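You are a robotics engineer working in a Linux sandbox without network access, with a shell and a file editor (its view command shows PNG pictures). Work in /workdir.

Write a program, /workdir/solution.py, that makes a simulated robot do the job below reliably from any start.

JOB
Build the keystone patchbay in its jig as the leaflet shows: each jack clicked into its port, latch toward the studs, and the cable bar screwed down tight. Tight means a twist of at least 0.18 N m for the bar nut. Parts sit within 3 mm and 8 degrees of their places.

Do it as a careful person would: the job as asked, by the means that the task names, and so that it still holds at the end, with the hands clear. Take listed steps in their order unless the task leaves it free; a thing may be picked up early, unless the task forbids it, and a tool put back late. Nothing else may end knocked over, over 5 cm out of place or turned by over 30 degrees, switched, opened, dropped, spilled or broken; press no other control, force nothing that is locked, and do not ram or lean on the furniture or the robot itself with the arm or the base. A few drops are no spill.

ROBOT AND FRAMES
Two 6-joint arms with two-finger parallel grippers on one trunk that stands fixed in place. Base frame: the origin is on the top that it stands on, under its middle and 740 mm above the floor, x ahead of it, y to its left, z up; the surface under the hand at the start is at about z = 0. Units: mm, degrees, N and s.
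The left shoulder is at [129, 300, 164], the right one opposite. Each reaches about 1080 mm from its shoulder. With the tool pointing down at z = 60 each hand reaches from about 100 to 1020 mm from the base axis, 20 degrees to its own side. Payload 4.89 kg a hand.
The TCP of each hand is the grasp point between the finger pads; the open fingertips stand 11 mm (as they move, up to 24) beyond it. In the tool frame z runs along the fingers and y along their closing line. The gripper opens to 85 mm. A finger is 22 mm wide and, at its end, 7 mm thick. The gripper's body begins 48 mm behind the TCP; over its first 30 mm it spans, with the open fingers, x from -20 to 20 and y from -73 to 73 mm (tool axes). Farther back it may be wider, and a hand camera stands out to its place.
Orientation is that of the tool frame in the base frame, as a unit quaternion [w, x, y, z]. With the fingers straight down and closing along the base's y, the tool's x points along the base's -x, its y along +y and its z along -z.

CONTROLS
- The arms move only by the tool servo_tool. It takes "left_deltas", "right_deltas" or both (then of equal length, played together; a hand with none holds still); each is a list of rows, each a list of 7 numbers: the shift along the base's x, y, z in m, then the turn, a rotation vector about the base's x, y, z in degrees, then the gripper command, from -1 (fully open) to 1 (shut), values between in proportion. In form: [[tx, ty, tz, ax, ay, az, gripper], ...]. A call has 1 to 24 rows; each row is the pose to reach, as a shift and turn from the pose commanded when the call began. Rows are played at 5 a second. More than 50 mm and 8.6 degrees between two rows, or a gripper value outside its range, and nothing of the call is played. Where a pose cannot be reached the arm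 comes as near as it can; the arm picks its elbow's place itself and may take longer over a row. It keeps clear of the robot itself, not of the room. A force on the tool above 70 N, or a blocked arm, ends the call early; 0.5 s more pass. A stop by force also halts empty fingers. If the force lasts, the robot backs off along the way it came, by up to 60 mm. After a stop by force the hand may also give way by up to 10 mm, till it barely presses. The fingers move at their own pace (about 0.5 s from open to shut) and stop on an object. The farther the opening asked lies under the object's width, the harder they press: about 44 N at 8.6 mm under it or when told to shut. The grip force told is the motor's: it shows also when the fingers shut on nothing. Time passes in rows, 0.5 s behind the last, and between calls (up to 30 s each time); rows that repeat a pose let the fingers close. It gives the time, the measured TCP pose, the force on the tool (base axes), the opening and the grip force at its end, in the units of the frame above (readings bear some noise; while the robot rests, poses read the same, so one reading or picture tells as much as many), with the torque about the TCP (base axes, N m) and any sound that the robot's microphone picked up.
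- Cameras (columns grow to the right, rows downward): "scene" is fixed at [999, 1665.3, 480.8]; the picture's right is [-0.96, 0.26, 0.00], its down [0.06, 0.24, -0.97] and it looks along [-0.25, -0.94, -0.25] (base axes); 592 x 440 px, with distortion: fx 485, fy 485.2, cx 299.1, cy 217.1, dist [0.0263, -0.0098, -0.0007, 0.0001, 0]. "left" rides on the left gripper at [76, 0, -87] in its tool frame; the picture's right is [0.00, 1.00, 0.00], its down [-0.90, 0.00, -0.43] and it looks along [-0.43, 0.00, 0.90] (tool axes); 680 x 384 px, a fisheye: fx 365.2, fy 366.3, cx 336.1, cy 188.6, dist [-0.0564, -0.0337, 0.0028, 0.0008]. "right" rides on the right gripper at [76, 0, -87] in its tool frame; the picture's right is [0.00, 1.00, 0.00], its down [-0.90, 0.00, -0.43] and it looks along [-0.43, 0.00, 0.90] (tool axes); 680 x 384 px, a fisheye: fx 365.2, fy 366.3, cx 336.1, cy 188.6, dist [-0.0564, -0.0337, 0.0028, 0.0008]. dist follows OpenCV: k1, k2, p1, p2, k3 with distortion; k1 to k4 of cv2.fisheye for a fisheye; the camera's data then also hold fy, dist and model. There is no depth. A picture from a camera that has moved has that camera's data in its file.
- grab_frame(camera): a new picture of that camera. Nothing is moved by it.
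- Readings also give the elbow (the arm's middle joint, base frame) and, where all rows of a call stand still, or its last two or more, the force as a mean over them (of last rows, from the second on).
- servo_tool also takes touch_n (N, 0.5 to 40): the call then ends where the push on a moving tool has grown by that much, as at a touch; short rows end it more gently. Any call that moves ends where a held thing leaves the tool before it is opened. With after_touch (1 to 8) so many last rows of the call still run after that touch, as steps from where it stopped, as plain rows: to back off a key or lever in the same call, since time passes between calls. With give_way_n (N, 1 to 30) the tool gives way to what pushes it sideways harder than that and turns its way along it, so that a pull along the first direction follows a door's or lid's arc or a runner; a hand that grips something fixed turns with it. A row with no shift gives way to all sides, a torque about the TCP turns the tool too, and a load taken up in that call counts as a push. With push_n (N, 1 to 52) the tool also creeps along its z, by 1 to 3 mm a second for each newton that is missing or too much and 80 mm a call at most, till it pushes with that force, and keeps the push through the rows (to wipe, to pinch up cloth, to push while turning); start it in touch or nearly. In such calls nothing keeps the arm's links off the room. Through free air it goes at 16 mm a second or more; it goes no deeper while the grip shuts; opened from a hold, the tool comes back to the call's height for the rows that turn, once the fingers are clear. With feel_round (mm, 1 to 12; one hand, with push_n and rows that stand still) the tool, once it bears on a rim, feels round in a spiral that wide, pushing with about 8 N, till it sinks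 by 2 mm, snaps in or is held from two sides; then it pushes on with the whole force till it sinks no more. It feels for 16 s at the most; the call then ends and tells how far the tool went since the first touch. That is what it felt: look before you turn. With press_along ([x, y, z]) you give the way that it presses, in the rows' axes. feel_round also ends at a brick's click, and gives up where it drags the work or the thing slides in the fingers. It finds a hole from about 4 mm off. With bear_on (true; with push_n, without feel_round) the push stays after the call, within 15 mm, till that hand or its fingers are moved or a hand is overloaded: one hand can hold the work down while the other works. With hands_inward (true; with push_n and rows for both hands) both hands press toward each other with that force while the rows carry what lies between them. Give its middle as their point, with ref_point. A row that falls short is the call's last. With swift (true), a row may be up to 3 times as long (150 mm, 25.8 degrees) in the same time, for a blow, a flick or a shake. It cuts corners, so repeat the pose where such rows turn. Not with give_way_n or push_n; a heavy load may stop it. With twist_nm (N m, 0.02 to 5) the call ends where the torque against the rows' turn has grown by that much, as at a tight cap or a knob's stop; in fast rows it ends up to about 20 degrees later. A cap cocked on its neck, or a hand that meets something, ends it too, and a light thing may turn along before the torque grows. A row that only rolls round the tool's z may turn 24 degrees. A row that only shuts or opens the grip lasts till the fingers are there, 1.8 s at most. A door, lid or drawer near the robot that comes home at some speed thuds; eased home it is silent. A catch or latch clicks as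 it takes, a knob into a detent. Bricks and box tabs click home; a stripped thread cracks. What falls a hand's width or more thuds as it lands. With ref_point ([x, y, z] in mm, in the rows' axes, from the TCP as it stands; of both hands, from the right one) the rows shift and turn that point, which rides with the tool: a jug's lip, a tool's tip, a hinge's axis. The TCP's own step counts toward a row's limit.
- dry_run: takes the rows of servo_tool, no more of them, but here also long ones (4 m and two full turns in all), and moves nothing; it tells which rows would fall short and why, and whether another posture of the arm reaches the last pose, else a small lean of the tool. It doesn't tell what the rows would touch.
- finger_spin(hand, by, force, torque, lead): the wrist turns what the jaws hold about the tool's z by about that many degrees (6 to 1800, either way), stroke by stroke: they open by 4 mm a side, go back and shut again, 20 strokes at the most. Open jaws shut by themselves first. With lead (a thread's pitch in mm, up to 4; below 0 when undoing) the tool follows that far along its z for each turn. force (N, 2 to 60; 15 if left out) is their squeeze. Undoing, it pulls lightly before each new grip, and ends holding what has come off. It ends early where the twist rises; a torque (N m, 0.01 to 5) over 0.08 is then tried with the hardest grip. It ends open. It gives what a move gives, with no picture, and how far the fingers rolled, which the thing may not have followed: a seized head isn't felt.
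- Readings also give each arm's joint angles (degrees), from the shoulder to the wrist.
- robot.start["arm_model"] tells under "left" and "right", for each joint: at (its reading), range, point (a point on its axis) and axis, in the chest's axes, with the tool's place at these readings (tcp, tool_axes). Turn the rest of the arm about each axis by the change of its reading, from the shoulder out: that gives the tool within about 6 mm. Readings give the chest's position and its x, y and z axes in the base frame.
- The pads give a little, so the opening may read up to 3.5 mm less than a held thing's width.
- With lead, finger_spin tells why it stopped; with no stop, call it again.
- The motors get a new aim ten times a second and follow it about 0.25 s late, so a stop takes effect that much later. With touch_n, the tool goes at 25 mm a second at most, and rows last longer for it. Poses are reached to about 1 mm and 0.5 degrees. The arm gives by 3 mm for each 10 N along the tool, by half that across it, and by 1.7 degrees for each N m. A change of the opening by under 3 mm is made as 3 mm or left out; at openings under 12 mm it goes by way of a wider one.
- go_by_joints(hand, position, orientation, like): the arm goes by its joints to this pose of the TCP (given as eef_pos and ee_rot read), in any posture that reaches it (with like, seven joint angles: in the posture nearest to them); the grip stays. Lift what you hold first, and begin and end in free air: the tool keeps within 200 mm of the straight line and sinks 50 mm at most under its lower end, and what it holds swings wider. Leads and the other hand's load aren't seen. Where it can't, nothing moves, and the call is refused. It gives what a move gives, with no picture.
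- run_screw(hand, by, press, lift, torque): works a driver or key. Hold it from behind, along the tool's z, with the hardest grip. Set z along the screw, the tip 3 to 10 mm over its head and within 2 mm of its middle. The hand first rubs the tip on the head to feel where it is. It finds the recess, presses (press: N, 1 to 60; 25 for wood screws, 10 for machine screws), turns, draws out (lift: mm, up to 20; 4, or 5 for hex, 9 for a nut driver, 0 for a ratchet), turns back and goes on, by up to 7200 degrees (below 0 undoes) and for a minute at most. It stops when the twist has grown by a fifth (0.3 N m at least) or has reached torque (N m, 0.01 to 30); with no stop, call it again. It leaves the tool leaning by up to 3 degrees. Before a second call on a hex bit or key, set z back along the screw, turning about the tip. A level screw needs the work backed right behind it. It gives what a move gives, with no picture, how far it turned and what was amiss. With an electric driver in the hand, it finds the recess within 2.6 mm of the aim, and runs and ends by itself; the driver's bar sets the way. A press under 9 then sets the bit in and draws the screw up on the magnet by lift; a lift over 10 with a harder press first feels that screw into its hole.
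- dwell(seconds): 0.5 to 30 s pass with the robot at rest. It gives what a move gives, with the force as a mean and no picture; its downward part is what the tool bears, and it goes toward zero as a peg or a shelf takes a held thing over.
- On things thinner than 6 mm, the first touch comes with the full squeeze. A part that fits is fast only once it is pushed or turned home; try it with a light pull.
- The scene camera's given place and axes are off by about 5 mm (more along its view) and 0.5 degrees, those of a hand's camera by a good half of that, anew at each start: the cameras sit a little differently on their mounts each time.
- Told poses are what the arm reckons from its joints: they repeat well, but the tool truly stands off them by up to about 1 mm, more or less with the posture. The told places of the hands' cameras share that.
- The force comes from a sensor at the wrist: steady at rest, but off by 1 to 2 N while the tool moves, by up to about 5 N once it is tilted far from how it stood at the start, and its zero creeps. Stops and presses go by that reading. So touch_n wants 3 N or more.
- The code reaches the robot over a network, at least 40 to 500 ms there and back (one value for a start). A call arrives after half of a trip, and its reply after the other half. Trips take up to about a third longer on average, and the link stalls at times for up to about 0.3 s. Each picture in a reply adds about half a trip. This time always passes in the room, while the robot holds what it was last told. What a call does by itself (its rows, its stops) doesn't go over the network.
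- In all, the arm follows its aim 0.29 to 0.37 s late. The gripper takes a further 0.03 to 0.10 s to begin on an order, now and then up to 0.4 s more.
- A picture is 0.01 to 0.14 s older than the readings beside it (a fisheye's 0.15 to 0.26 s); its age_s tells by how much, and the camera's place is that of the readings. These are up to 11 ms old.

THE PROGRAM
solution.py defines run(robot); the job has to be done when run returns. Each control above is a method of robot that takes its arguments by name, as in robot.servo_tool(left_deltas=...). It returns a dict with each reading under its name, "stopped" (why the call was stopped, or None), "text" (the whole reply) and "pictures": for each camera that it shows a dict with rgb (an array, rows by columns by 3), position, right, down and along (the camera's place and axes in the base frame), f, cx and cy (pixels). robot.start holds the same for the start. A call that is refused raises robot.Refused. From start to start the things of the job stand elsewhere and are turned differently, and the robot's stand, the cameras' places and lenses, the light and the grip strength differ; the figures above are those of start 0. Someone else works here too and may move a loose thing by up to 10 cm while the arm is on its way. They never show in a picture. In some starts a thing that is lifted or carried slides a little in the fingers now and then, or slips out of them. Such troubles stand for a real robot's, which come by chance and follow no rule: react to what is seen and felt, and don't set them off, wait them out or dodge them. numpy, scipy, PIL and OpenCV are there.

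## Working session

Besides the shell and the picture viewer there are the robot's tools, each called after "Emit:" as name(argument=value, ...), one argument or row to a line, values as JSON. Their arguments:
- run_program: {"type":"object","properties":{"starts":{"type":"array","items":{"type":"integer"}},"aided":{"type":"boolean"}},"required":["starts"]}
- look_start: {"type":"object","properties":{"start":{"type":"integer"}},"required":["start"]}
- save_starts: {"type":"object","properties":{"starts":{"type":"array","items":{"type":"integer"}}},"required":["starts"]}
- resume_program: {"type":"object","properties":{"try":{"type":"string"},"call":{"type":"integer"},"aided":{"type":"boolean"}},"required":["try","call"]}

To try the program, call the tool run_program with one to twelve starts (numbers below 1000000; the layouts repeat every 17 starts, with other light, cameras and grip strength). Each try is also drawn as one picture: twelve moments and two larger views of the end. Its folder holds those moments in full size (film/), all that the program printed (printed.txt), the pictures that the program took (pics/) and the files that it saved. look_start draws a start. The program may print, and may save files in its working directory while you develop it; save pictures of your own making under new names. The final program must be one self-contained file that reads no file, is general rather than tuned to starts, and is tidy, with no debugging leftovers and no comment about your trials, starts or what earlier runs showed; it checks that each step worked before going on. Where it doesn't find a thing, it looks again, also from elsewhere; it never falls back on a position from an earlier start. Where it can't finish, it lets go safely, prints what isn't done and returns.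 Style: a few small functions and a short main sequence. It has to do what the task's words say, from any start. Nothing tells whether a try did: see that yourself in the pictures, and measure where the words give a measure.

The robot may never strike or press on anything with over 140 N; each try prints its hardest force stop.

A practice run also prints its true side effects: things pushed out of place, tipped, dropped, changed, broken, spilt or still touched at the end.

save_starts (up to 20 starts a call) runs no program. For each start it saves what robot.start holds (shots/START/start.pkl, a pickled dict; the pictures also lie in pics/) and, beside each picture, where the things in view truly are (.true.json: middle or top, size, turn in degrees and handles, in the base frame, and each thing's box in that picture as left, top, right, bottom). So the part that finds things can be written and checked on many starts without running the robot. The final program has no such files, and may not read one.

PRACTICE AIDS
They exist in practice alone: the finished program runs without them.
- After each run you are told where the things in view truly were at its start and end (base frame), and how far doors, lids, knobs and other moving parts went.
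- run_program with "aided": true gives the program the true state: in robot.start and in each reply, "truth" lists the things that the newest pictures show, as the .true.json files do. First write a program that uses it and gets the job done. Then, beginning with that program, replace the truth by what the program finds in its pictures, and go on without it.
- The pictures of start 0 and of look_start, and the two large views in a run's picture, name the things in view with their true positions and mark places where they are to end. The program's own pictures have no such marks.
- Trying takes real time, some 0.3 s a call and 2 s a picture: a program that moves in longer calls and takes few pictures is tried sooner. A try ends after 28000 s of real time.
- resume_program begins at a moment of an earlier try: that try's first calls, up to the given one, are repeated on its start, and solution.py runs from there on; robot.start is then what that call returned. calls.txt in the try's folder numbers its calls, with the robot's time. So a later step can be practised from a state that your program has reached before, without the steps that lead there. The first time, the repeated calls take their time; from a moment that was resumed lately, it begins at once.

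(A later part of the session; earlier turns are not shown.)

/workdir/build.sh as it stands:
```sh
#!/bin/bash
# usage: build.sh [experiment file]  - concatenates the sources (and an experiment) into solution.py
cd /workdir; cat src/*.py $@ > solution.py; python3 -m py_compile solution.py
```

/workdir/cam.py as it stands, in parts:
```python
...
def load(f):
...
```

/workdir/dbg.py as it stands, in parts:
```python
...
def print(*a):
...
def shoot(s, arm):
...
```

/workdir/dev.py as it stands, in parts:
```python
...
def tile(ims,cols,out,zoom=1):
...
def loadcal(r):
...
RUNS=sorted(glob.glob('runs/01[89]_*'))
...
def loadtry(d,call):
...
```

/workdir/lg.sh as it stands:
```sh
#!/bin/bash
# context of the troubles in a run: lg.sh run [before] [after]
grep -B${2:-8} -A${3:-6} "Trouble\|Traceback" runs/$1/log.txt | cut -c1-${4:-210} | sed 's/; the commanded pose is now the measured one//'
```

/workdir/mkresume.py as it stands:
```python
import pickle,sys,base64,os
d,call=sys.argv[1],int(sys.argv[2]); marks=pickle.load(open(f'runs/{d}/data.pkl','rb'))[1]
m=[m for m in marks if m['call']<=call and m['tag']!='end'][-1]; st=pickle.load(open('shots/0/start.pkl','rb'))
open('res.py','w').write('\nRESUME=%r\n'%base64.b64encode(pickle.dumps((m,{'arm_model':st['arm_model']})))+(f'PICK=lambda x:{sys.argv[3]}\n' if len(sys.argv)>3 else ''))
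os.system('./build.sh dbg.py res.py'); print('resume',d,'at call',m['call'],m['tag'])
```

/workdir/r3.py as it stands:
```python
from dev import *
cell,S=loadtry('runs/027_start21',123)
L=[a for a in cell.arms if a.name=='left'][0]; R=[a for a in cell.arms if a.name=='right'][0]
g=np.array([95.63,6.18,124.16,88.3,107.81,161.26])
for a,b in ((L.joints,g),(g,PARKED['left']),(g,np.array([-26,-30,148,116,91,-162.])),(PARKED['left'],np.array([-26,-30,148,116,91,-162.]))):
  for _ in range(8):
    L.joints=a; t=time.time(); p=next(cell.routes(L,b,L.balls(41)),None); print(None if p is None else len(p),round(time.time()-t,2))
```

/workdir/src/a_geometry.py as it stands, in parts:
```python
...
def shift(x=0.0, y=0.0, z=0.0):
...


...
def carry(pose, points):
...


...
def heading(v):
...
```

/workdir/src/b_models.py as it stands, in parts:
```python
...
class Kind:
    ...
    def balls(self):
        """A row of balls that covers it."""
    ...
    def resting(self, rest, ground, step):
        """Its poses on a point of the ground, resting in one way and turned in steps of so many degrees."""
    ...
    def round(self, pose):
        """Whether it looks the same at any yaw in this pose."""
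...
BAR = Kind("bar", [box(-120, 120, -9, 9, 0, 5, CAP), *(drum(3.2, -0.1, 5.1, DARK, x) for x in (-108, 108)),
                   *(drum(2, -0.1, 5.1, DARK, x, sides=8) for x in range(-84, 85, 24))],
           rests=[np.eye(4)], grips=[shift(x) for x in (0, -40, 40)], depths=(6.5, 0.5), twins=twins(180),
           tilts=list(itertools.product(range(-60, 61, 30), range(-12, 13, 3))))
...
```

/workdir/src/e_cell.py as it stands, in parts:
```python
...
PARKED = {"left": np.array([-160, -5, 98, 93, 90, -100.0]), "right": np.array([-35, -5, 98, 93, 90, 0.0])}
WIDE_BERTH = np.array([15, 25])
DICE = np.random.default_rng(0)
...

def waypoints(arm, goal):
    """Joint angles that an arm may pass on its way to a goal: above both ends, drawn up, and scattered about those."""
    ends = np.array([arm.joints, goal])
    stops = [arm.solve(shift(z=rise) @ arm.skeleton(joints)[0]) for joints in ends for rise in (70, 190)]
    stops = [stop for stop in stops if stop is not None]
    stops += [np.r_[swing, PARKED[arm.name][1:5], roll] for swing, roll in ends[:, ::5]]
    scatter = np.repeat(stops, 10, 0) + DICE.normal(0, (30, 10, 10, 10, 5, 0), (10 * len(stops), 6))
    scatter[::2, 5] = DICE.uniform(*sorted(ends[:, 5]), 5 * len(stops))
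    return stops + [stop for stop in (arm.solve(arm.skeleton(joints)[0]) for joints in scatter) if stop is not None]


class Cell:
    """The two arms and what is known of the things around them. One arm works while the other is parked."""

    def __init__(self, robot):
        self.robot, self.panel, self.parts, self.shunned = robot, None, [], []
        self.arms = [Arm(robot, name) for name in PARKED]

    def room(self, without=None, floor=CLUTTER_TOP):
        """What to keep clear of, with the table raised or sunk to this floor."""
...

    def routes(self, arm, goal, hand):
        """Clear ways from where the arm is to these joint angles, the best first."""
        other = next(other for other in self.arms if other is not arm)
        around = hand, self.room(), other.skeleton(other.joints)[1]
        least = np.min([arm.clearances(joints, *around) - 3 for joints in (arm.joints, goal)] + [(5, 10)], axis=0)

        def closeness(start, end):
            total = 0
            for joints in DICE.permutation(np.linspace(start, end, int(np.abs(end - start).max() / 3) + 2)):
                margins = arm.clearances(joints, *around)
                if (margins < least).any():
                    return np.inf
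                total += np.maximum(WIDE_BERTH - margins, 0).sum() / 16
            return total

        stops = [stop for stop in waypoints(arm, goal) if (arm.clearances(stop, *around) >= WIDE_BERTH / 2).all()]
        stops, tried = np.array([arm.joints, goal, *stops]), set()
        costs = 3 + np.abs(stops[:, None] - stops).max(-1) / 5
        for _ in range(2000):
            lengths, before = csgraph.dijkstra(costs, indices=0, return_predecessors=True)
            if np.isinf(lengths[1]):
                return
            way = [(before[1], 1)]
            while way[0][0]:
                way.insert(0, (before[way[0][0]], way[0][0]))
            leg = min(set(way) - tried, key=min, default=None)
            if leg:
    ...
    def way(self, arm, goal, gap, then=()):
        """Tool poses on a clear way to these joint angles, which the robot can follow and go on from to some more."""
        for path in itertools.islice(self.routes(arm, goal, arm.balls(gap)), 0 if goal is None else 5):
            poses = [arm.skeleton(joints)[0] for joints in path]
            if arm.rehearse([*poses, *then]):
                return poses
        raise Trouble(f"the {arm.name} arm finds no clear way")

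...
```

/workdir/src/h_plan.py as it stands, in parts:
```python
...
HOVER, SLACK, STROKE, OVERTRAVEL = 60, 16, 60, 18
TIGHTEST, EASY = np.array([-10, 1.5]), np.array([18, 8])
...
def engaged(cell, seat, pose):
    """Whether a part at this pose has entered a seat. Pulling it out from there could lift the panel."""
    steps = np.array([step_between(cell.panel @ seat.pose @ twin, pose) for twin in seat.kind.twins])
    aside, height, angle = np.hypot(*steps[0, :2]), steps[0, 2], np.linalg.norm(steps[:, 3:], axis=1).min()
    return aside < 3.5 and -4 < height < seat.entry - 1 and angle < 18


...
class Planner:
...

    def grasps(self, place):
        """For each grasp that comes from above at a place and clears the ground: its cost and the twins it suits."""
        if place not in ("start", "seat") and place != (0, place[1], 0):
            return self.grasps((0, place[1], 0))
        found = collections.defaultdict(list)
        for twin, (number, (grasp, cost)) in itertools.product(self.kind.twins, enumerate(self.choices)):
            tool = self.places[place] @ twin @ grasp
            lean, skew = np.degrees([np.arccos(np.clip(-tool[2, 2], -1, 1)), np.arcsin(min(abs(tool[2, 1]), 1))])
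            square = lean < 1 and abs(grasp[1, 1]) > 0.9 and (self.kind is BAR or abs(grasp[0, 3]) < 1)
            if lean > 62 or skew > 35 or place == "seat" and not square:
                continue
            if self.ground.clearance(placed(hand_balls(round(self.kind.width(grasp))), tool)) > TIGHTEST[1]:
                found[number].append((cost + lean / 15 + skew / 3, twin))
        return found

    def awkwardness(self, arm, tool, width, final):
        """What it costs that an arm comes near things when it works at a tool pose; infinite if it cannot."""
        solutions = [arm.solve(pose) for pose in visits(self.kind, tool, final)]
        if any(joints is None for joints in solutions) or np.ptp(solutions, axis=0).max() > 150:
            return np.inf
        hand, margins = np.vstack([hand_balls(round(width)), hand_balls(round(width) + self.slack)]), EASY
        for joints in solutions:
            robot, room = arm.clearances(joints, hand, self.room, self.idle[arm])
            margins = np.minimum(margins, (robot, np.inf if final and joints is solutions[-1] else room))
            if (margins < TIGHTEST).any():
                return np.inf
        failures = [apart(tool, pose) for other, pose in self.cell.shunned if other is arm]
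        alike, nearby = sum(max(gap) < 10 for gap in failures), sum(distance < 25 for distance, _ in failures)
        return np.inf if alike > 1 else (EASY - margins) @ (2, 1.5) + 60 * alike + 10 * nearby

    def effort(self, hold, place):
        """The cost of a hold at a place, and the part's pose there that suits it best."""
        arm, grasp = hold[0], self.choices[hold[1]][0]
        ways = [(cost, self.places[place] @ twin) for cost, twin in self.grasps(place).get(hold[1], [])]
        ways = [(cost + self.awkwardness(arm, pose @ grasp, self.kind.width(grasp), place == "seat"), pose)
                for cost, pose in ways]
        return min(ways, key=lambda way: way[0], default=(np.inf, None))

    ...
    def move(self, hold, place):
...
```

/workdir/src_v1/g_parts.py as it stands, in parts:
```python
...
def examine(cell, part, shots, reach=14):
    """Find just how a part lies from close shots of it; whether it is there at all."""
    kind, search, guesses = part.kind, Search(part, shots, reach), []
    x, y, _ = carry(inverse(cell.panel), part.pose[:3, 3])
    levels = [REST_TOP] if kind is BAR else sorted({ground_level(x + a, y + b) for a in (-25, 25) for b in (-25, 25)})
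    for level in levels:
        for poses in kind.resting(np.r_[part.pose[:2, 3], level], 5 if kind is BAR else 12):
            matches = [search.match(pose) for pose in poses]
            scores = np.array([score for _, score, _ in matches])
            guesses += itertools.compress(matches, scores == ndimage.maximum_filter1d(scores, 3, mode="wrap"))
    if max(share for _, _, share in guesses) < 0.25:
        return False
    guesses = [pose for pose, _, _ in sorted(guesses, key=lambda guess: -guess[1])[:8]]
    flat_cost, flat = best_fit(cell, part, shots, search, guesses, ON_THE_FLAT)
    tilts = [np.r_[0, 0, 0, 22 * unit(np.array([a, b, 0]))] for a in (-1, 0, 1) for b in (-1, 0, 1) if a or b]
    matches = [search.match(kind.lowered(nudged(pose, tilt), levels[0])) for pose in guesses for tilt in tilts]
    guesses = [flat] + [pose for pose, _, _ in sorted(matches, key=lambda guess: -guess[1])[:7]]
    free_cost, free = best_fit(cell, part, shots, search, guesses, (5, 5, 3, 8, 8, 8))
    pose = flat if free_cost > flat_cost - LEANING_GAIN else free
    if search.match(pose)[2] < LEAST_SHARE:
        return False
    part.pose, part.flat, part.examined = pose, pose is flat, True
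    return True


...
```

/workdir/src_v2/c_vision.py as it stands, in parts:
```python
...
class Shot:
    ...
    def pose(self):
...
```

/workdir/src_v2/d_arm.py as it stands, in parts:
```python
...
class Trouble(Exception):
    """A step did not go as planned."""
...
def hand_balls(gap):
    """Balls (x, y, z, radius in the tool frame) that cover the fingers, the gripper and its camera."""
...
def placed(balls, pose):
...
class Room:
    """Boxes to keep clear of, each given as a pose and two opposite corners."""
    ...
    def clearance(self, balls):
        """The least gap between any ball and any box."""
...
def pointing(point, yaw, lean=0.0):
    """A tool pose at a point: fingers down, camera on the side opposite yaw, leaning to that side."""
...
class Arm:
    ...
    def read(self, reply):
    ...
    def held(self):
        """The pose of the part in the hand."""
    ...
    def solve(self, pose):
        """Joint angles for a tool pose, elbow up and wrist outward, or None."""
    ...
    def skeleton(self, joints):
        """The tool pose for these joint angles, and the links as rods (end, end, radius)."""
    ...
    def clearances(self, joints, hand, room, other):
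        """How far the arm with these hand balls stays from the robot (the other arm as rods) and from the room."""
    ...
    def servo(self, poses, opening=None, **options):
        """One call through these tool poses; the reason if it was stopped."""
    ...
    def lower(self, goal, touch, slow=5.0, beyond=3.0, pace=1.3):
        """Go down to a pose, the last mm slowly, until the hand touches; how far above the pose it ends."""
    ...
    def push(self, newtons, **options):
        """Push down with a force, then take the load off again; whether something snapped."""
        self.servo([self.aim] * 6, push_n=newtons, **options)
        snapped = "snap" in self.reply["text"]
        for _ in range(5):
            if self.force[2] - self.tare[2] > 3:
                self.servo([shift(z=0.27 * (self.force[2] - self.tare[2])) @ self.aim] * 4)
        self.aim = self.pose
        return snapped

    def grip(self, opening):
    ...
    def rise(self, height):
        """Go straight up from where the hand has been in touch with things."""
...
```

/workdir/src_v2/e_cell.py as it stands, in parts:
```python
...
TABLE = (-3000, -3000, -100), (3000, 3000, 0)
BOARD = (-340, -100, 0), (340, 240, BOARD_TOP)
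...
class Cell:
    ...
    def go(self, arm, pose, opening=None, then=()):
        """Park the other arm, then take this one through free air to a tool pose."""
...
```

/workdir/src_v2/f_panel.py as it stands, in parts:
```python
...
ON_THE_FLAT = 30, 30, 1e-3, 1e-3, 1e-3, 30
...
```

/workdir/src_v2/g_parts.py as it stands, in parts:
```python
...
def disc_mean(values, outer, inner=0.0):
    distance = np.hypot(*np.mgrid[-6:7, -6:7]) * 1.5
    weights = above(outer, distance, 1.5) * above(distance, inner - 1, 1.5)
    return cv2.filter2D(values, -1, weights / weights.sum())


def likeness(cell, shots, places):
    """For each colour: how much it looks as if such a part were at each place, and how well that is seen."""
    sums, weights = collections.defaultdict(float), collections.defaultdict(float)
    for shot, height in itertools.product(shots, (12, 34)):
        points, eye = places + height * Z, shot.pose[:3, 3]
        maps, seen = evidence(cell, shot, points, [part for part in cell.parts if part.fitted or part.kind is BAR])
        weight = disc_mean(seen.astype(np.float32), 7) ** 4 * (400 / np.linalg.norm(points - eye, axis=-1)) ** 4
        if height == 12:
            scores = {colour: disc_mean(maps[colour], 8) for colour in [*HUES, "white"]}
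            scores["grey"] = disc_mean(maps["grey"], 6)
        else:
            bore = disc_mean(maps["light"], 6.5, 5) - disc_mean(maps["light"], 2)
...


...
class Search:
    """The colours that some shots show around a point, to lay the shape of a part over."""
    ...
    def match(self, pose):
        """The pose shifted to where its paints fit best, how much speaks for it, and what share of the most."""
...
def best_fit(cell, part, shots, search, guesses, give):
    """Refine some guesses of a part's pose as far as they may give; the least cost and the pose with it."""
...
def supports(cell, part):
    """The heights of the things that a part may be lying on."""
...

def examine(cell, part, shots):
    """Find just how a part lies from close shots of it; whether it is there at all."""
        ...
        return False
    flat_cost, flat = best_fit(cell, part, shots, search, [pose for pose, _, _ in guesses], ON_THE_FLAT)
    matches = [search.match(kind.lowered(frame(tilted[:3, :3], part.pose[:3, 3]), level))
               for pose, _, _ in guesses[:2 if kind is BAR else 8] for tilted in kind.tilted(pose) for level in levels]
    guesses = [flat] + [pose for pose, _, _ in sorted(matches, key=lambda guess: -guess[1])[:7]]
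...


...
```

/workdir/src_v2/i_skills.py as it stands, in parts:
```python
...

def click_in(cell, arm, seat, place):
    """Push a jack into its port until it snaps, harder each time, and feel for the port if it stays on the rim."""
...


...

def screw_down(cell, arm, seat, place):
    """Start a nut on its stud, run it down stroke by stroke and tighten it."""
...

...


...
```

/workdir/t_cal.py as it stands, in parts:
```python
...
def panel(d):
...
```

```bash
cd /workdir; python3 - <<'E'
def sub(f,a,b):
    s=open(f).read(); assert s.count(a)==1,(f,a,s.count(a)); open(f,'w').write(s.replace(a,b))
f='src/e_cell.py'
s=open(f).read()
i=s.index("def waypoints("); j=s.index("class Cell:")
s=s[:i]+'''def waypoints(arm, goal, count):
    """Joint angles that an arm may pass on its way to a goal: above both ends, drawn up, and scattered about those."""
    ends = np.array([arm.joints, goal])
    stops = [arm.solve(shift(z=rise) @ arm.skeleton(joints)[0]) for joints in ends for rise in (0, 70, 190)]
    stops = [stop for stop in stops if stop is not None]
    stops += [np.r_[swing, PARKED[arm.name][1:5], roll] for swing, roll in ends[:, ::5]]
    scatter = DICE.choice(stops, count) + DICE.normal(0, (30, 15, 15, 15, 8, 0), (count, 6))
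    scatter[::2, 5] = DICE.uniform(*sorted(ends[:, 5]), count // 2)
    return stops + [stop for stop in (arm.solve(arm.skeleton(joints)[0]) for joints in scatter) if stop is not None]


'''+s[j:]
open(f,'w').write(s)
sub(f,"def routes(self, arm, goal, hand):\n        \"\"\"Clear ways from where the arm is to these joint angles, the best first.\"\"\"",
      "def routes(self, arm, goal, hand, count):\n        \"\"\"Clear ways from where the arm is to these joint angles by some of so many waypoints, the best first.\"\"\"")
sub(f,"stops = [stop for stop in waypoints(arm, goal) if (arm.clearances(stop, *around) >= WIDE_BERTH / 2).all()]",
      "stops = [stop for stop in waypoints(arm, goal, count) if (arm.clearances(stop, *around) >= least).all()]")
sub(f,"for _ in range(2000):","for _ in range(20 * count):")
sub(f,"""        for path in itertools.islice(self.routes(arm, goal, arm.balls(gap)), 0 if goal is None else 5):
""","""        paths = (path for count in (50, 150, 400) for path in self.routes(arm, goal, arm.balls(gap), count))
        for path in itertools.islice(paths, 0 if goal is None else 5):
""")
f='src/h_plan.py'
sub(f,"return np.inf if alike > 1 else (EASY - margins) @ (2, 1.5) + 60 * alike + 10 * nearby",
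"""behind_trunk = max(solutions[0][0] - 75, 0)
        return np.inf if alike > 1 else (EASY - margins) @ (2, 1.5) + 2 * behind_trunk + 60 * alike + 10 * nearby""")
E
sed -i "s/p=next(cell.routes(L,b,L.balls(41)),None)/p=next((p for c in (50,150,400) for p in cell.routes(L,b,L.balls(41),c)),None)/" r3.py;  OMP_NUM_THREADS=1 python3 r3.py | tr '\n' ';'; echo; ./lg.sh 027_start22 8 5 | grep -A14 -B14 "met something" | head -60
```

```text
30 0.21;27 0.19;34 0.17;31 0.25;27 0.1;29 0.13;27 0.2;29 0.18;76 0.71;86 1.56;66 0.3;126 1.5;42 0.5;56 0.37;57 0.18;57 0.2;46 0.44;45 0.1;35 0.25;34 0.09;38 0.41;36 0.36;43 0.44;34 0.13;29 0.05;29 0.05;29 0.05;29 0.05;29 0.05;29 0.05;29 0.04;29 0.05;
 124    248  LOCATE the blue jack in port 1
 130    254  examine blue True [-180.2   14.1   23.6] flat | panel jack true-est [0.4 0.3 0.3] tilt 0 est 0
 130    254  MOVE blue left [-180.2   14.1   23.6] -> seat lean 0 0 width 24.6 
 134    261  seen_at [-0.  -0.5  0.  -0.   0.  -0.4] | panel jack true-est [0.4 0.7 0.3] tilt 0 est 0
 136    265    servo_ {'touch_n': 6} z 47.4 F [0.3, -0.8, 0.8] Tz -0.02 gap 40.5 
--
 439    842  panel [ 0.2 -1.4  0.  -0.   0.   0. ]
 439    842     seated [-0.6  0.7 -0.3 -0.  -0.  -0. ] 0.77
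 439    842  Done: the green jack in port 4.
 439    842  LOCATE the green jack in port 8
 445    850  examine green True [359.3 129.   11.1] flat | panel jack true-est [-0.4  0.7  0.1] tilt 82 est 83
 445    850  MOVE green right [359.3 129.   11.1] -> [172.   15.   23.7] lean 38 45 width 16.2 
 449    860  seen_at [-0.4 -0.4 -0.   0.  -0.   0.5] | panel jack true-est [0.1 1.1 0.1] tilt 82 est 83
 451    865    servo_ {'touch_n': 6} z 32.7 F [-1.0, 0.9, 1.9] Tz 0.06 gap 32.3 touch
 453    868  Trouble with the green jack in port 8: the fingers met something on their way to the green jack.
 453    868  LOCATE the green jack in port 8
 459    875  examine green True [359.3 128.6  11.1] flat | panel jack true-est [-0.2  0.4  0.1] tilt 82 est 83
 459    875  MOVE green right [359.3 128.6  11.1] -> [172.   15.   23.7] lean 38 45 width 16.2 
 464    891  seen_at [-1.   0.3  0.   0.   0.   0.3] | panel jack true-est [0.8 0.1 0.1] tilt 82 est 83
 466    896    servo_ {'touch_n': 6} z 32.7 F [-0.5, 1.4, 2.0] Tz 0.04 gap 32.0 touch
 468    899  Trouble with the green jack in port 8: the fingers met something on their way to the green jack.
 468    899  LOCATE the green jack in port 8
 475    912  examine green True [359.3 128.8  11.1] flat | panel jack true-est [-0.2  0.6  0.1] tilt 82 est 83
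 475    912  MOVE green right [359.3 128.8  11.1] -> [135.   72.   23.7] lean 23 60 width 16.2 
 479    922  seen_at [-0.1 -0.7 -0.  -0.  -0.   0.2] | panel jack true-est [-0.2  1.3  0.1] tilt 82 est 83
 481    926    servo_ {'touch_n': 6} z 33.2 F [-0.1, 0.9, 1.5] Tz 0.04 gap 32.0 
```

```bash
cd /workdir; cat > r5.py <<'E'
from dev import *
cell,S=loadtry('runs/027_start22',449)
s=S[449]; tool=shift(z=32.7-s.v['pose'][2,3])@s.v['pose']
for gap in (16,32): print(gap,Room([(cell.panel,BOARD)]).clearance(placed(hand_balls(gap),tool)),Room([(np.eye(4),TABLE)]).clearance(placed(hand_balls(gap),tool)))
E
OMP_NUM_THREADS=1 python3 r5.py;  sed -n '/^ 10[5-9]/,/^ 124/p' runs/027_start22/log.txt | cut -c1-330; sed -n '/^ 61[0-9]/,/^ 64[0-9]/p' runs/027_start23/log.txt | cut -c1-200 | head -30
```

```text
16 7.0784685257495 7.5776063301319425
32 1.1606899411814435 8.292473851084942
 105    197  held gap 24.8 | panel jack true-est [ 0.4  0.3 -0.3] tilt 0 est 0
 105    197  seen_at [-0.2 -0.1  0.   0.   0.   0.2] | panel jack true-est [0.6 0.4 0.3] tilt 0 est 0
 110    207  held gap 24.8 | panel jack true-est [-0.1 -1.   0.3] tilt 1 est 0
 110    207  seen_at [-0.6 -0.3  0.   0.   0.   0.7] | panel jack true-est [ 0.5 -0.7  0.3] tilt 1 est 0
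 110    207  panel [-1.1  0.7  0.  -0.   0.   0.2]
 113    211    servo_ {'touch_n': 5} z 56.5 F [0.2, 0.0, 0.8] Tz -0.02 gap 24.8 touch
 114    213    servo_ {'touch_n': 22} z 54.3 F [0.1, -0.4, 0.2] Tz -0.02 gap 24.8 touch
 115    231    servo_ {'push_n': 34, 'feel_round': 3} z 51.1 F [2.5, 3.7, 8.2] Tz -0.04 gap 24.8 
 122    245    servo_ {'touch_n': 4} z 45.6 F [0.0, -0.2, 0.8] Tz -0.01 gap 24.8 touch
 124    248  Trouble with the blue jack in port 1: the jack did not find its port.
 613   1160    servo_ {} z 156.9 F [0.0, 0.8, -0.8] Tz -0.02 gap 0.0 stopped in row 4 (left hand): the held thing left the tool; the commanded pose is now the measured one
 615   1163  Trouble with the white jack in port 5: the left arm did not get through: stopped in row 4 (left hand): the held thing left the tool; the commanded pose is now the measured one.
 615   1163  LOCATE the white jack in port 5
 621   1170  examine white True [-181.8  174.    16.2] flat | panel jack true-est [-2.7 10.   0.9] tilt 90 est 90
 621   1170  MOVE white left [-181.8  174.    16.2] -> [ 0.  72.  23.7] lean 30 60 width 24.6 
 625   1179  seen_at [ -1.6   1.5  -0.   -0.   -0.  -13. ] | panel jack true-est [-1.2  8.5  0.9] tilt 90 est 90
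 625   1179  Trouble with the white jack in port 5: the white jack is no longer where it was.
 625   1179  LOCATE the white jack in port 5
 631   1186  examine white True [-186.6  164.9   16.2] flat | panel jack true-est [0.3 0.2 0.9] tilt 90 est 90
 631   1186  MOVE white left [-186.6  164.9   16.2] -> [ 0.  72.  16.1] lean 0 0 width 24.6 
 635   1205  seen_at [ 0.3 -0.1  0.   0.   0.   0.2] | panel jack true-est [0.  0.4 0.9] tilt 90 est 90
 637   1210    servo_ {'touch_n': 6} z 36.7 F [0.0, 0.3, -1.1] Tz -0.04 gap 40.6 
 644   1227    servo_ {'touch_n': 4} z 36.7 F [-0.3, 0.3, -1.0] Tz -0.02 gap 25.0 touch
```

```bash
cd /workdir; python3 - <<'E'
def sub(f,a,b):
    s=open(f).read(); assert s.count(a)==1,(f,a,s.count(a)); open(f,'w').write(s.replace(a,b))
f='src/h_plan.py'
sub(f,"if self.ground.clearance(placed(hand_balls(round(self.kind.width(grasp))), tool)) > TIGHTEST[1]:",
      "if self.ground.clearance(placed(self.hand(grasp), tool)) > TIGHTEST[1]:")
sub(f,'''    def grasps(self, place):''','''    def hand(self, grasp):
        """Balls that cover the hand both before and after it has shut on the part."""
        width = round(self.kind.width(grasp))
        return np.vstack([hand_balls(width), hand_balls(width + self.slack)])

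    def grasps(self, place):''')
sub(f,"def awkwardness(self, arm, tool, width, final):","def awkwardness(self, arm, tool, hand, final):")
sub(f,"hand, margins = np.vstack([hand_balls(round(width)), hand_balls(round(width) + self.slack)]), EASY","margins = EASY")
sub(f,"self.awkwardness(arm, pose @ grasp, self.kind.width(grasp), place == \"seat\")","self.awkwardness(arm, pose @ grasp, self.hand(grasp), place == \"seat\")")
f='src/g_parts.py'
s=open(f).read()
i=s.index("def examine("); j=s.index("    flat_cost, flat =")
s=s[:i]+'''def flat_guesses(part, search, levels):
    """The likeliest poses of a part that rests on one of these levels, the best first."""
    guesses = []
    for level, rest in itertools.product(levels, part.kind.rests):
        poses = part.kind.resting(rest, np.r_[part.pose[:2, 3], level], 4 if part.kind is BAR else 12)
        matches = [search.match(pose) for pose in poses]
        scores = np.array([score for _, score, _ in matches])
        guesses += itertools.compress(matches, scores == ndimage.maximum_filter1d(scores, 3, mode="wrap"))
    return [pose for pose, _, share in sorted(guesses, key=lambda guess: -guess[1]) if share > 0.2][:8]


def examine(cell, part, shots):
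    """Find just how a part lies from close shots of it; whether it is there at all."""
    kind, reach = part.kind, 120 if part.kind is BAR else 18
    for _ in range(3):
        search, levels = Search(cell, part, shots, reach), supports(cell, part)
        guesses = flat_guesses(part, search, levels)
        if not guesses:
            return False
        if np.abs(guesses[0] - part.pose)[:2, 3].max() < reach / 2:
            break
        part.pose = guesses[0]
'''+s[j:]
open(f,'w').write(s)
sub(f,"best_fit(cell, part, shots, search, [pose for pose, _, _ in guesses], ON_THE_FLAT)","best_fit(cell, part, shots, search, guesses, ON_THE_FLAT)")
sub(f,"for pose, _, _ in guesses[:2 if kind is BAR else 8] for tilted","for pose in guesses[:2 if kind is BAR else 8] for tilted")
sub(f,"distance = np.hypot(*np.mgrid[-6:7, -6:7]) * 1.5","distance = np.hypot(*np.mgrid[-9:10, -9:10]) * 1.5")
sub(f,'''            scores["grey"] = disc_mean(maps["grey"], 6)
''','''            scores["yellow"] = np.maximum(scores["yellow"], disc_mean(maps["yellow"], 12))
            scores["grey"] = disc_mean(maps["grey"], 6)
''')
f='src/d_arm.py'
sub(f,'''"""Push down with a force, then take the load off again; whether something snapped."""''','''"""Push down with a force, then take the load off again; what the robot told of the push."""''')
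sub(f,'''        snapped = "snap" in self.reply["text"]
''','''        told = self.reply["text"]
''')
sub(f,"        return snapped\n","        return told\n")
f='src/i_skills.py'
s=open(f).read()
i=s.index("def click_in("); j=s.index("def screw_down(")
s=s[:i]+'''def feel_for_hole(arm, tool, newtons):
    """Feel round under a push; what the robot told. The tool pose is moved to a hole found, else the hand back to it."""
    told = arm.push(newtons, feel_round=3)
    if "it sank" in told or "snap" in told:
        tool[:2, 3] = arm.pose[:2, 3]
    else:
        arm.servo([shift(z=arm.pose[2, 3] - tool[2, 3]) @ tool] * 3)
    return told


def click_in(cell, arm, seat, place):
    """Push a jack into its port until it snaps, harder each time, and feel for the port if it stays on the rim."""
    tool = place @ arm.grasp
    if arm.pose[2, 3] - tool[2, 3] > seat.entry:
        arm.lower(shift(z=seat.entry) @ tool, touch=5, beyond=5)
    for newtons in (22, 38):
        height = arm.lower(shift(z=-OVERTRAVEL) @ tool, touch=newtons, slow=30, beyond=0, pace=2) - OVERTRAVEL
        if "snap" in arm.reply["text"] or height > 3 and "snap" in feel_for_hole(arm, tool, newtons + 12):
            return
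        if not engaged(cell, seat, arm.held()):
            raise Trouble("the jack did not find its port")
    if "snap" not in arm.push(50) and arm.pose[2, 3] - tool[2, 3] > 1.5:
        raise Trouble("the jack did not snap in")


def slide_on(cell, arm, seat, place):
    """Lower a part over its studs, and feel for them if it lands on their tips."""
    tool = place @ arm.grasp
    for _ in range(3):
        if arm.pose[2, 3] - tool[2, 3] > seat.entry - 4:
            arm.lower(shift(z=seat.entry) @ tool, touch=7, beyond=7)
        if arm.pose[2, 3] - tool[2, 3] < seat.entry - 4 and arm.lower(tool, touch=10) < 2.5:
            return
        feel_for_hole(arm, tool, 10)
    raise Trouble(f"the {arm.part} did not go down over the stud")


'''+s[j:]
open(f,'w').write(s)
sub('src/h_plan.py',"return aside < 3.5 and","return aside < 5 and")
E
grep -h "feel_round" runs/02[5-7]*/log.txt | cut -c1-400 | sed 's/; the commanded pose is now the measured one//' | cut -c1-260 | head -40
```

```text
 147    286    servo_ {'push_n': 10, 'feel_round': 3} z 58.4 F [0.5, -0.3, 1.3] Tz -0.01 gap 12.9 stopped in row 6 (left hand): it sank and bears again, or is held from two sides
 199    382    servo_ {'push_n': 10, 'feel_round': 3} z 57.5 F [0.2, -0.4, 0.8] Tz 0.01 gap 12.9 stopped in row 6 (right hand): it sank and bears again, or is held from two sides
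 145    287    servo_ {'push_n': 35, 'feel_round': 3} z 44.9 F [-0.6, 0.2, 2.9] Tz 0.0 gap 25.0 stopped in row 6 (right hand): it sank and bears again, or is held from two sides heard: snap
 182    357    servo_ {'push_n': 34, 'feel_round': 3} z 47.0 F [1.1, -0.5, 2.2] Tz 0.01 gap 24.4 stopped in row 6 (left hand): it sank and bears again, or is held from two sides heard: snap
 606   1172    servo_ {'push_n': 10, 'feel_round': 3} z 57.7 F [-0.6, 2.9, 0.5] Tz 0.01 gap 13.3 stopped in row 6 (right hand): it sank and bears again, or is held from two sides
 633   1236    servo_ {'push_n': 10, 'feel_round': 3} z 75.7 F [-0.5, 0.6, 0.0] Tz 0.01 gap 17.9 stopped in row 6 (right hand): it sank and bears again, or is held from two sides
 114    278    servo_ {'push_n': 34, 'feel_round': 3} z 41.4 F [0.4, 0.5, 1.4] Tz -0.02 gap 24.3 stopped in row 6 (left hand): it sank and bears again, or is held from two sides heard: snap
 115    231    servo_ {'push_n': 34, 'feel_round': 3} z 51.1 F [2.5, 3.7, 8.2] Tz -0.04 gap 24.8 
 295    576    servo_ {'push_n': 34, 'feel_round': 3} z 41.1 F [0.4, 1.9, 2.3] Tz 0.04 gap 24.5 stopped in row 6 (right hand): it sank and bears again, or is held from two sides heard: snap
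 703   1350    servo_ {'push_n': 10, 'feel_round': 3} z 58.1 F [0.9, 2.9, 1.5] Tz 0.02 gap 12.9 stopped in row 6 (right hand): it sank and bears again, or is held from two sides
 724   1378    servo_ {'push_n': 10, 'feel_round': 3} z 57.0 F [-0.1, 0.8, -0.2] Tz -0.03 gap 13.4 stopped in row 6 (left hand): it sank and bears again, or is held from two sides
```

```bash
cd /workdir; sed -i 's/disc_mean(maps\["yellow"\], 12))/disc_mean(maps["yellow"], 12, 9))/' src/g_parts.py; export OMP_NUM_THREADS=1; (python3 t5.py 0 > t50.txt 2>&1 &  python3 t5.py 1 > t51.txt 2>&1; wait); cat t50.txt t51.txt; python3 t5s.py | tail -20; cat t_plan.py
```

```text
19 3 yellow not there
27 0 blue not there
jack 110 flat 106 score [0. 0. 0.] time 3.5 gain [0. 0. 0. 0.] err sd [0.54 0.62 0.18] [1.34 1.76 1.9 ]
spacer 28 flat 28 score [0. 0. 0.] time 0.8 gain [0. 0. 0. 0.] err sd [0.58 0.56 0.  ] [1.63 1.57 0.1 ]
nut 25 flat 25 score [0. 0. 0.] time 1.5 gain [0. 0. 0. 0.] err sd [0.43 0.51 0.2 ] [1.23 1.61 1.4 ]
17 10 red True 0.0 flat False tilt 111 109 e [-0.1 -0.3 -0.1] base 43 gain 0 0 [0. 0. 0. 0. 0. 0.]
21 11 red True 0.0 flat False tilt 109 107 e [-0.9 -0.7  0.2] base 44 gain 0 0 [0. 0. 0. 0. 0. 0.]
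19 0 green True 0.0 flat False tilt 109 108 e [-0.1  1.  -0.4] base 36 gain 0 0 [0. 0. 0. 0. 0. 0.]
28 11 blue True 0.0 flat False tilt 102 100 e [-0.7 -1.4 -2. ] base 45 gain 0 0 [0. 0. 0. 0. 0. 0.]
from dev import *
import sys
R={**pickle.load(open('res0.pkl','rb')),**pickle.load(open('res1.pkl','rb'))}
for r in RUNS[int(sys.argv[1])::2]:
    cell,P,T,S=loadcal(r); out=[]; tt=[]
    if r==RUNS[0]: print('tool vs fk',np.abs([step_between(s.tool,s.arm.skeleton(dict(s.joints)[s.arm.name])[0]) for s in S.values()]).max(0))
    for (rr,i),v in R.items():
        if rr==r:
            p=Part(KINDS[v[0]],v[0],v[1],1); p.examined=True; p.flat=v[6]; cell.parts.append(p)
    b=Part(BAR,'white',cell.panel@shift(0,130,22.5)); b.examined=b.flat=True; cell.parts.append(b)
    for seat in seats():
        ps=[p for p in cell.parts if p.kind is seat.kind and p.colour==seat.colour and not p.fitted]
        if not ps: continue
        p=min(ps,key=lambda p:apart(p.pose,cell.panel@seat.pose)[0]); txt=''
        for k in range(5):
            t0=time.time()
            m=Planner(cell,p,seat).toward_seat()
            if m is None: txt+='FAIL'; break
            tt.append(time.time()-t0); cell.arms.sort(key=lambda a:a is not m.arm)
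            lean=lambda P:round(np.degrees(np.arccos(min(1,-(P@m.grasp)[2,2]))))
            mg=min(m.arm.clearances(m.arm.solve(shift(z=dz)@P@m.grasp),hand_balls(40),cell.room(),cell.idle_rods(m.arm))[0] for P,dz in ((m.start,0),(m.end,-18*m.final)))
            txt+=m.arm.name[0].upper()+(f'({mg:.0f})' if mg<15 else '')+('' if m.final else f'{lean(m.start)}/{lean(m.end)}'); p.pose=m.end; p.flat=True
            if m.final: p.fitted=True; break
        out.append(txt)
    print(r[-2:],' '.join(out),'t',round(sum(tt)),round(max(tt)),flush=True)
```

```bash
cd /workdir; export OMP_NUM_THREADS=1; cat > t8.py <<'E'
from dev import *
LAB=pickle.load(open('lab.pkl','rb')); ims=[]
for n,i in (('19',3),('27',0)):
    r=[r for r in RUNS if r.endswith(n)][0]; cell,P,T,S=loadcal(r); print(T[i]['centre'],LAB[r][i][1][:3,3])
    ims+=[S[f'p{i}_{k}'].rgb for k in (0,1)]
tile(ims,2,'v/a.png')
E
python3 t8.py; (python3 t_plan.py 0 > tp0.txt 2>&1 &  python3 t_plan.py 1 > tp1.txt 2>&1; wait); cat tp0.txt tp1.txt
```

```text
[235.0, 402.0, 16.0] [234.8  401.35  15.59]
[142.0, 0.0, 17.0] [141.85   2.96  23.35]
tool vs fk [1.11 0.55 1.23 0.17 0.13 0.15]
17 L30/60L L0/0L30/60L R30/60R L30/60R R0/0R45/45R R30/60R L18/15L30/60R L0/0L30/60R L R15/15R R L R15/15R t 69 11
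18 L30/60L L0/0L30/60L L0/0L30/60R R15/15R45/45R R45/45R L30/60R R45/45R L L0/0R R L L(7) t 46 10
20 L30/60L L0/0L30/60L L30/30L30/60L R30/60R R0/0R45/45R L30/60R R45/45R L(14)30/60R L L0/0R R L t 58 15
23 L30/60L L30/60L R45/45R L30/60R R15/15R45/45R R30/60R R15/15R45/45R L30/60R L L0/0R R L R t 45 11
25 L30/30L30/60L L15/15L30/60L L30/60L R45/45R R45/45R L30/60R L30/60R L0/0L30/60R L R(9) R R0/0L R t 54 12
28 L30/60L L26/15L30/60L R(15)0/0R45/45R L30/60R L30/60R R30/60R L45/45R R(10)30/60R L L0/0R R L15/15L R t 46 13
30 R45/45R R0/0R45/45R L30/60R R45/45R30/60R R30/60R L30/60R L30/60R L30/60R L R15/15R R R R t 44 13
21 L30/60L L(13)0/0R30/60R R0/0R30/60R R30/60R R0/0R30/60R R0/0R30/60R L49/60R R15/15R30/60R L R R R R t 64 11
19 L15/15L30/60L L0/0L30/60L L30/60L R30/60R R45/45R R20/30R30/60R L30/60R L30/60R L L0/0R R L t 45 11
22 L0/0L30/60L L0/0L30/60R L30/60R R0/0R30/60R L(15)45/45R R23/60R L30/60R L30/60R L R15/15R R R R15/15R t 63 11
24 L30/60L R0/0L30/60R L30/60R R30/60R R(-0)30/30R30/60R R15/15R30/60R R0/0R30/60R L30/60R L L0/0R R L R t 65 12
27 L45/45L R0/0R45/45R L30/60R R30/30R45/45R R30/60R R30/30R45/45R R45/45R R R30/30R R R t 45 11
29 L0/0L30/60L L30/30L30/60L L30/60L R15/15R30/60R R0/0R45/45R L45/45R L30/60R L30/60R L L0/0R R L R t 63 13
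31 L30/60L L30/60R L30/60R R0/0R30/60R R30/60R R30/60R L30/60R L30/60R R R R L R(11) t 27 10
```

View /workdir/v/a.png

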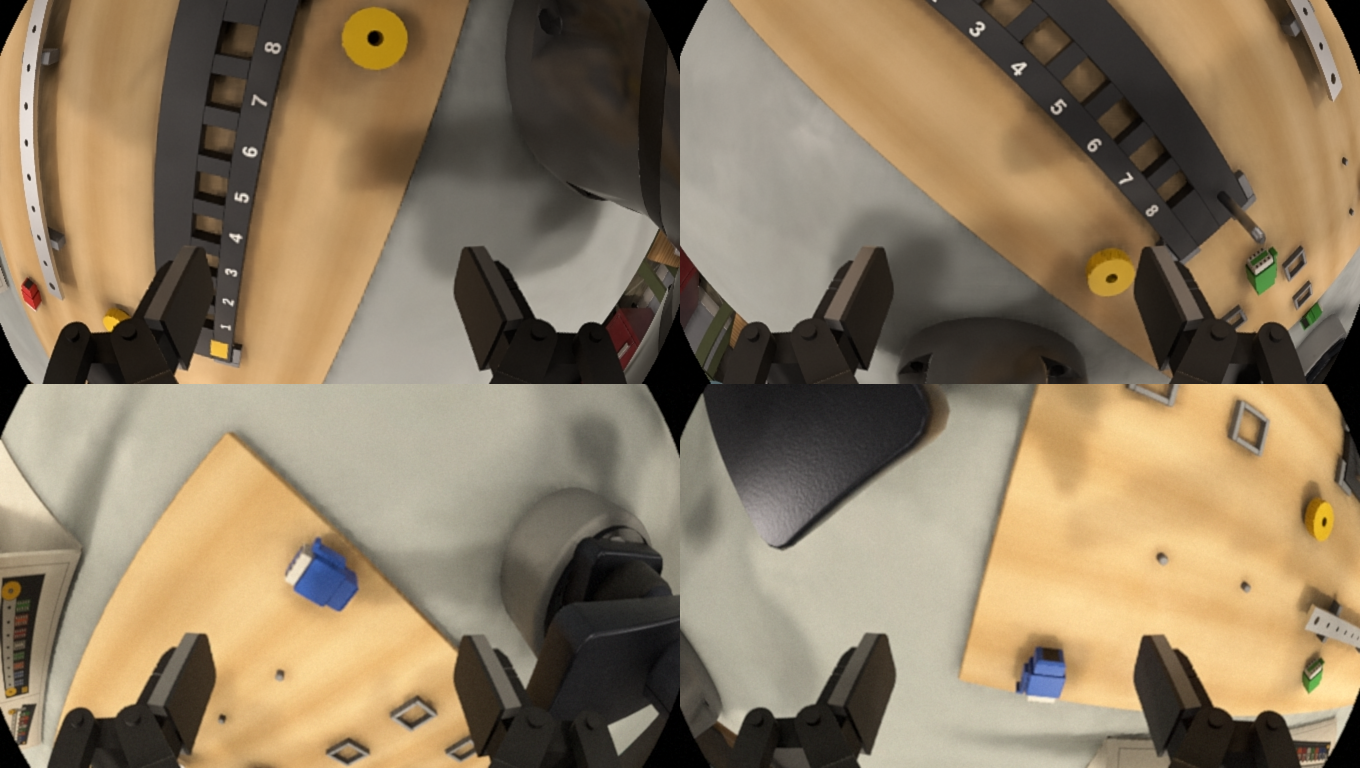

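```bash
cd /workdir; grep -n "LOCATE" runs/027_start20/log.txt | tail -12; python3 mkresume.py 027_start20 672
```

```text
156: 449    883  LOCATE the red jack in port 6
171: 474    922  LOCATE the white jack in port 5
178: 498    971  LOCATE the white jack in port 5
193: 528   1028  LOCATE the spacer on stud 1
208: 558   1085  LOCATE the spacer on stud 2
214: 579   1120  LOCATE the spacer on stud 2
231: 610   1177  LOCATE the cable bar on the spacers
247: 637   1242  LOCATE the nut on stud 1
256: 660   1284  LOCATE the nut on stud 1
271: 700   1344  LOCATE the nut on stud 1
276: 710   1374  LOCATE the nut on stud 1
309: 788   1528  LOCATE the nut on stud 2
resume 027_start20 at call 660 the nut on stud 1
```

Emit:
resume_program(
  try="027_start20",
  call=660,
  aided=true,
)

```text
start 20: the program ran to its end; ended at 1710 s after 217 calls; force stops 0; side effects: none; picture: runs/028_start20/film.png
truly, at the start (base frame, mm): spacer tube middle [465.0, 566.0, 25.0], turned 30.0 degrees; spacer tube middle [404.0, 479.0, 25.0], turned -138.0 degrees; cable bar middle [390.0, 284.0, 23.0], turned -135.0 degrees; panel jack middle [603.0, 521.0, 17.0], turned -36.0 degrees; panel jack middle [298.0, 59.0, 17.0], turned -128.0 degrees; panel jack middle [222.0, 427.0, 17.0], turned 61.0 degrees; panel jack middle [165.0, 56.0, 17.0], turned -143.0 degrees; panel jack middle [427.0, 369.0, 17.0], turned -4.0 degrees; panel jack middle [553.0, 358.0, 17.0], turned 32.0 degrees; panel jack middle [294.0, 259.0, 17.0], turned 19.0 degrees; panel jack middle [198.0, 232.0, 17.0], turned -128.0 degrees; bar nut middle [472.0, 310.0, 16.0], turned 44.0 degrees; patchbay leaflet middle [552.0, 130.0, 133.0], turned -134.0 degrees; keystone panel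 middle [298.0, 376.0, 35.0], turned -135.0 degrees; patchbay kit board middle [348.0, 327.0, 10.0], turned -135.0 degrees; blue network lead middle [567.0, 749.0, 3.0]
truly, at the end (base frame, mm): spacer tube middle [233.0, 290.0, 34.0], turned -111.0 degrees; spacer tube middle [384.0, 443.0, 34.0], turned -17.0 degrees; cable bar middle [309.0, 366.0, 53.0], turned 45.0 degrees; panel jack middle [356.0, 438.0, 24.0], turned -135.0 degrees; panel jack middle [339.0, 421.0, 25.0], turned -135.0 degrees; panel jack middle [322.0, 404.0, 24.0], turned -136.0 degrees; panel jack middle [238.0, 319.0, 25.0], turned -135.0 degrees; panel jack middle [288.0, 370.0, 25.0], turned -134.0 degrees; panel jack middle [272.0, 353.0, 24.0], turned -135.0 degrees; panel jack middle [254.0, 336.0, 25.0], turned -135.0 degrees; panel jack middle [305.0, 387.0, 25.0], turned -135.0 degrees; bar nut middle [385.0, 443.0, 63.0], turned 7.0 degrees; bar nut middle [233.0, 290.0, 63.0], turned -179.0 degrees
sim 1710.2 real 823 calls 877
```

```bash
cd /workdir; grep -v "twist_nm': 0.2} z .* gap [0-9.]* $" runs/028_start20/log.txt | cut -c1-200 | sed 's/; the commanded.*//' | head -70
```

```text
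 660      0  LOCATE the nut on stud 1
 666   1292  examine yellow False [-108.3   57.9   15.5] flat | bar nut true-est [-22.6 -35.5   0.4] tilt 180 est 180
 672   1300  spotted [('yellow', 390, -30, 0.96), ('yellow', -65, 65, 0.79), ('steel', 127, 222, 0.55)]
 679   1311  examine yellow True [-67.1  66.7  15.5] flat | bar nut true-est [ 0.5 -0.2  0.4] tilt 180 est 180
 679   1311  MOVE yellow left [-67.1  66.7  15.5] -> [-135.    72.    21.1] lean 60 30 width 26.2 
 683   1327  seen_at [-0.   0.6  0.   0.   0.  -0. ] | bar nut true-est [ 0.5 -0.8  0.4] tilt 180 est 180
 685   1332    servo_ {'touch_n': 6} z 30.9 F [2.4, -0.1, 3.2] Tz -0.02 gap 42.0 
 691   1344    servo_ {'touch_n': 4} z 37.1 F [0.4, 0.2, 1.0] Tz -0.02 gap 24.1 touch
 693   1348  LOCATE the nut on stud 1
 699   1355  examine yellow True [-133.7   72.3   20.9] flat | bar nut true-est [ 0.2  0.9 -1.1] tilt 90 est 90
 699   1355  MOVE yellow left [-133.7   72.3   20.9] -> [-135.    72.    15.6] lean 60 30 width 26.2 
 704   1364  seen_at [-0.3  0.2  0.   0.  -0.   0.9] | bar nut true-est [ 0.5  0.6 -1.1] tilt 90 est 90
 706   1369    servo_ {'touch_n': 6} z 31.6 F [1.9, -0.5, 3.4] Tz -0.31 gap 42.4 
 713   1383    servo_ {'touch_n': 4} z 36.4 F [2.0, -0.3, 2.7] Tz -0.02 gap 24.1 touch
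 715   1386  LOCATE the nut on stud 1
 721   1393  examine yellow True [-134.2   71.9   15.5] flat | bar nut true-est [-0.8  0.2  0.4] tilt 0 est 0
 721   1393  MOVE yellow left [-134.2   71.9   15.5] -> seat lean 0 0 width 26.2 
 725   1399  seen_at [-0.5  0.2  0.   0.   0.   0. ] | bar nut true-est [-0.3 -0.1  0.4] tilt 0 est 0
 727   1404    servo_ {'touch_n': 6} z 35.6 F [0.4, 0.4, -0.2] Tz -0.02 gap 42.8 
 729   1406  held gap 25.6 | bar nut true-est [-0.5  0.1  0.6] tilt 1 est 0
 729   1406  seen_at [-0.4 -0.7 -0.  -0.   0.  -0. ] | bar nut true-est [-0.1  0.8  0.4] tilt 1 est 0
 733   1409  held gap 25.6 | bar nut true-est [ 0.2  0.7 -0.4] tilt 1 est 0
 733   1409  seen_at [-0.2  0.2 -0.  -0.   0.  -0. ] | bar nut true-est [ 0.4  0.5 -0.4] tilt 1 est 0
 733   1409  panel [ 0.9 -1.   0.   0.  -0.   0.7]
 737   1417    servo_ {'touch_n': 4} z 89.2 F [0.4, -0.5, 0.3] Tz -0.01 gap 25.6 touch
 789   1520    servo_ {'twist_nm': 0.2} z 81.9 F [-1.0, 1.6, 0.4] Tz -0.28 gap 24.1 stopped in row 3 (left hand): the torque grew by the amount asked
 790   1532    finger {'hand': 'left', 'by': 180, 'force': 20, 'torque': 0.35, 'lead': 1.0} z 81.6 F [0.1, 0.4, 0.2] Tz -0.02 gap 36.0 the twist at the wrist rose to the torque asked for
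 793   1535  panel [0.7 0.4 0.  0.  0.  0.3]
 793   1535     seated [-0.3 -0.4 -0.9  0.  -0.  -0. ] 1.03
 793   1535  Done: the nut on stud 1.
 793   1535  LOCATE the nut on stud 2
 800   1548  examine yellow True [392.2 -29.5   8. ] flat | bar nut true-est [-0.1  0.5  0.4] tilt 0 est 0
 800   1548  MOVE yellow left [392.2 -29.5   8. ] -> seat lean 0 0 width 26.2 
 805   1560  seen_at [-0.4  0.3  0.   0.   0.  -0. ] | bar nut true-est [0.3 0.2 0.4] tilt 0 est 0
 807   1565    servo_ {'touch_n': 6} z 27.4 F [0.3, 0.2, 0.1] Tz -0.01 gap 42.8 
 809   1566  held gap 25.6 | bar nut true-est [0.  0.1 0.9] tilt 0 est 0
 809   1566  seen_at [ 0.1  0.6  0.  -0.   0.   0. ] | bar nut true-est [-0.  -0.5  0.4] tilt 0 est 0
 814   1575  held gap 25.6 | bar nut true-est [0.6 1.1 0.3] tilt 0 est 0
 814   1575  seen_at [ 0.5  0.3  0.  -0.  -0.   0. ] | bar nut true-est [0.1 0.8 0.3] tilt 0 est 0
 814   1575  panel [-0.4  0.8  0.   0.  -0.   0.5]
 818   1583    servo_ {'touch_n': 4} z 88.8 F [0.9, -1.3, 1.0] Tz -0.03 gap 24.4 touch
 870   1685    servo_ {'twist_nm': 0.2} z 81.7 F [1.5, -0.3, 0.5] Tz -0.26 gap 24.1 stopped in row 4 (left hand): the torque grew by the amount asked
 871   1697    finger {'hand': 'left', 'by': 180, 'force': 20, 'torque': 0.35, 'lead': 1.0} z 81.4 F [0.4, 0.2, -0.4] Tz 0.0 gap 36.0 the twist at the wrist rose to the torque asked for
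 874   1700  panel [-0.6  0.9  0.   0.  -0.   0.7]
 874   1700     seated [ 0.5 -0.3  0.5  0.   0.  -0. ] 1.05
 874   1700  Done: the nut on stud 2.
```

```bash
cd /workdir; cat > inj.py <<'E'

_take = take
def take(cell, move):
    _take(cell, move)
    tag, arm = STATE["marks"][-1]["tag"], move.arm
    for key, todo in DROPS.items():
        if key in tag and todo:
            x, y, z, lean, *yaws = todo.pop(0)
            arm.rise(HOVER)
            now = heading(arm.pose[:, 1]) - 90
            for yaw in [heading(cell.panel[:, 0]) + w for w in yaws] + [now + d for d in range(0, 360, 45)]:
                try: cell.go(arm, pointing(carry(cell.panel, (x, y, z)), yaw, lean)); break
                except Trouble as e:
                    if "left the tool" in str(e): raise
            arm.grip(60); arm.grip(0); cell.shoot(arm)
            raise Trouble("INJECTED")
E
cat > drops.py <<'E'
DROPS = {"spacer on stud 1": [(-60, 65, 130, 40), (-20, 17, 115, 30)], "spacer on stud 2": [(60, -5, 115, 20)],
  "bar": [(0, 85, 110, 0, 20, 200), (8, 6, 125, 0, 4, 184)], "nut on stud 1": [(-95, 10, 135, 10)], "nut on stud 2": [(40, -12, 135, 25)]}
E
sed -i "s#os.system('./build.sh dbg.py res.py')#os.system('./build.sh dbg.py res.py '+os.environ.get('EXTRA',''))#" mkresume.py; EXTRA="drops.py inj.py" python3 mkresume.py 027_start20 528
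```

```text
resume 027_start20 at call 528 the spacer on stud 1
```

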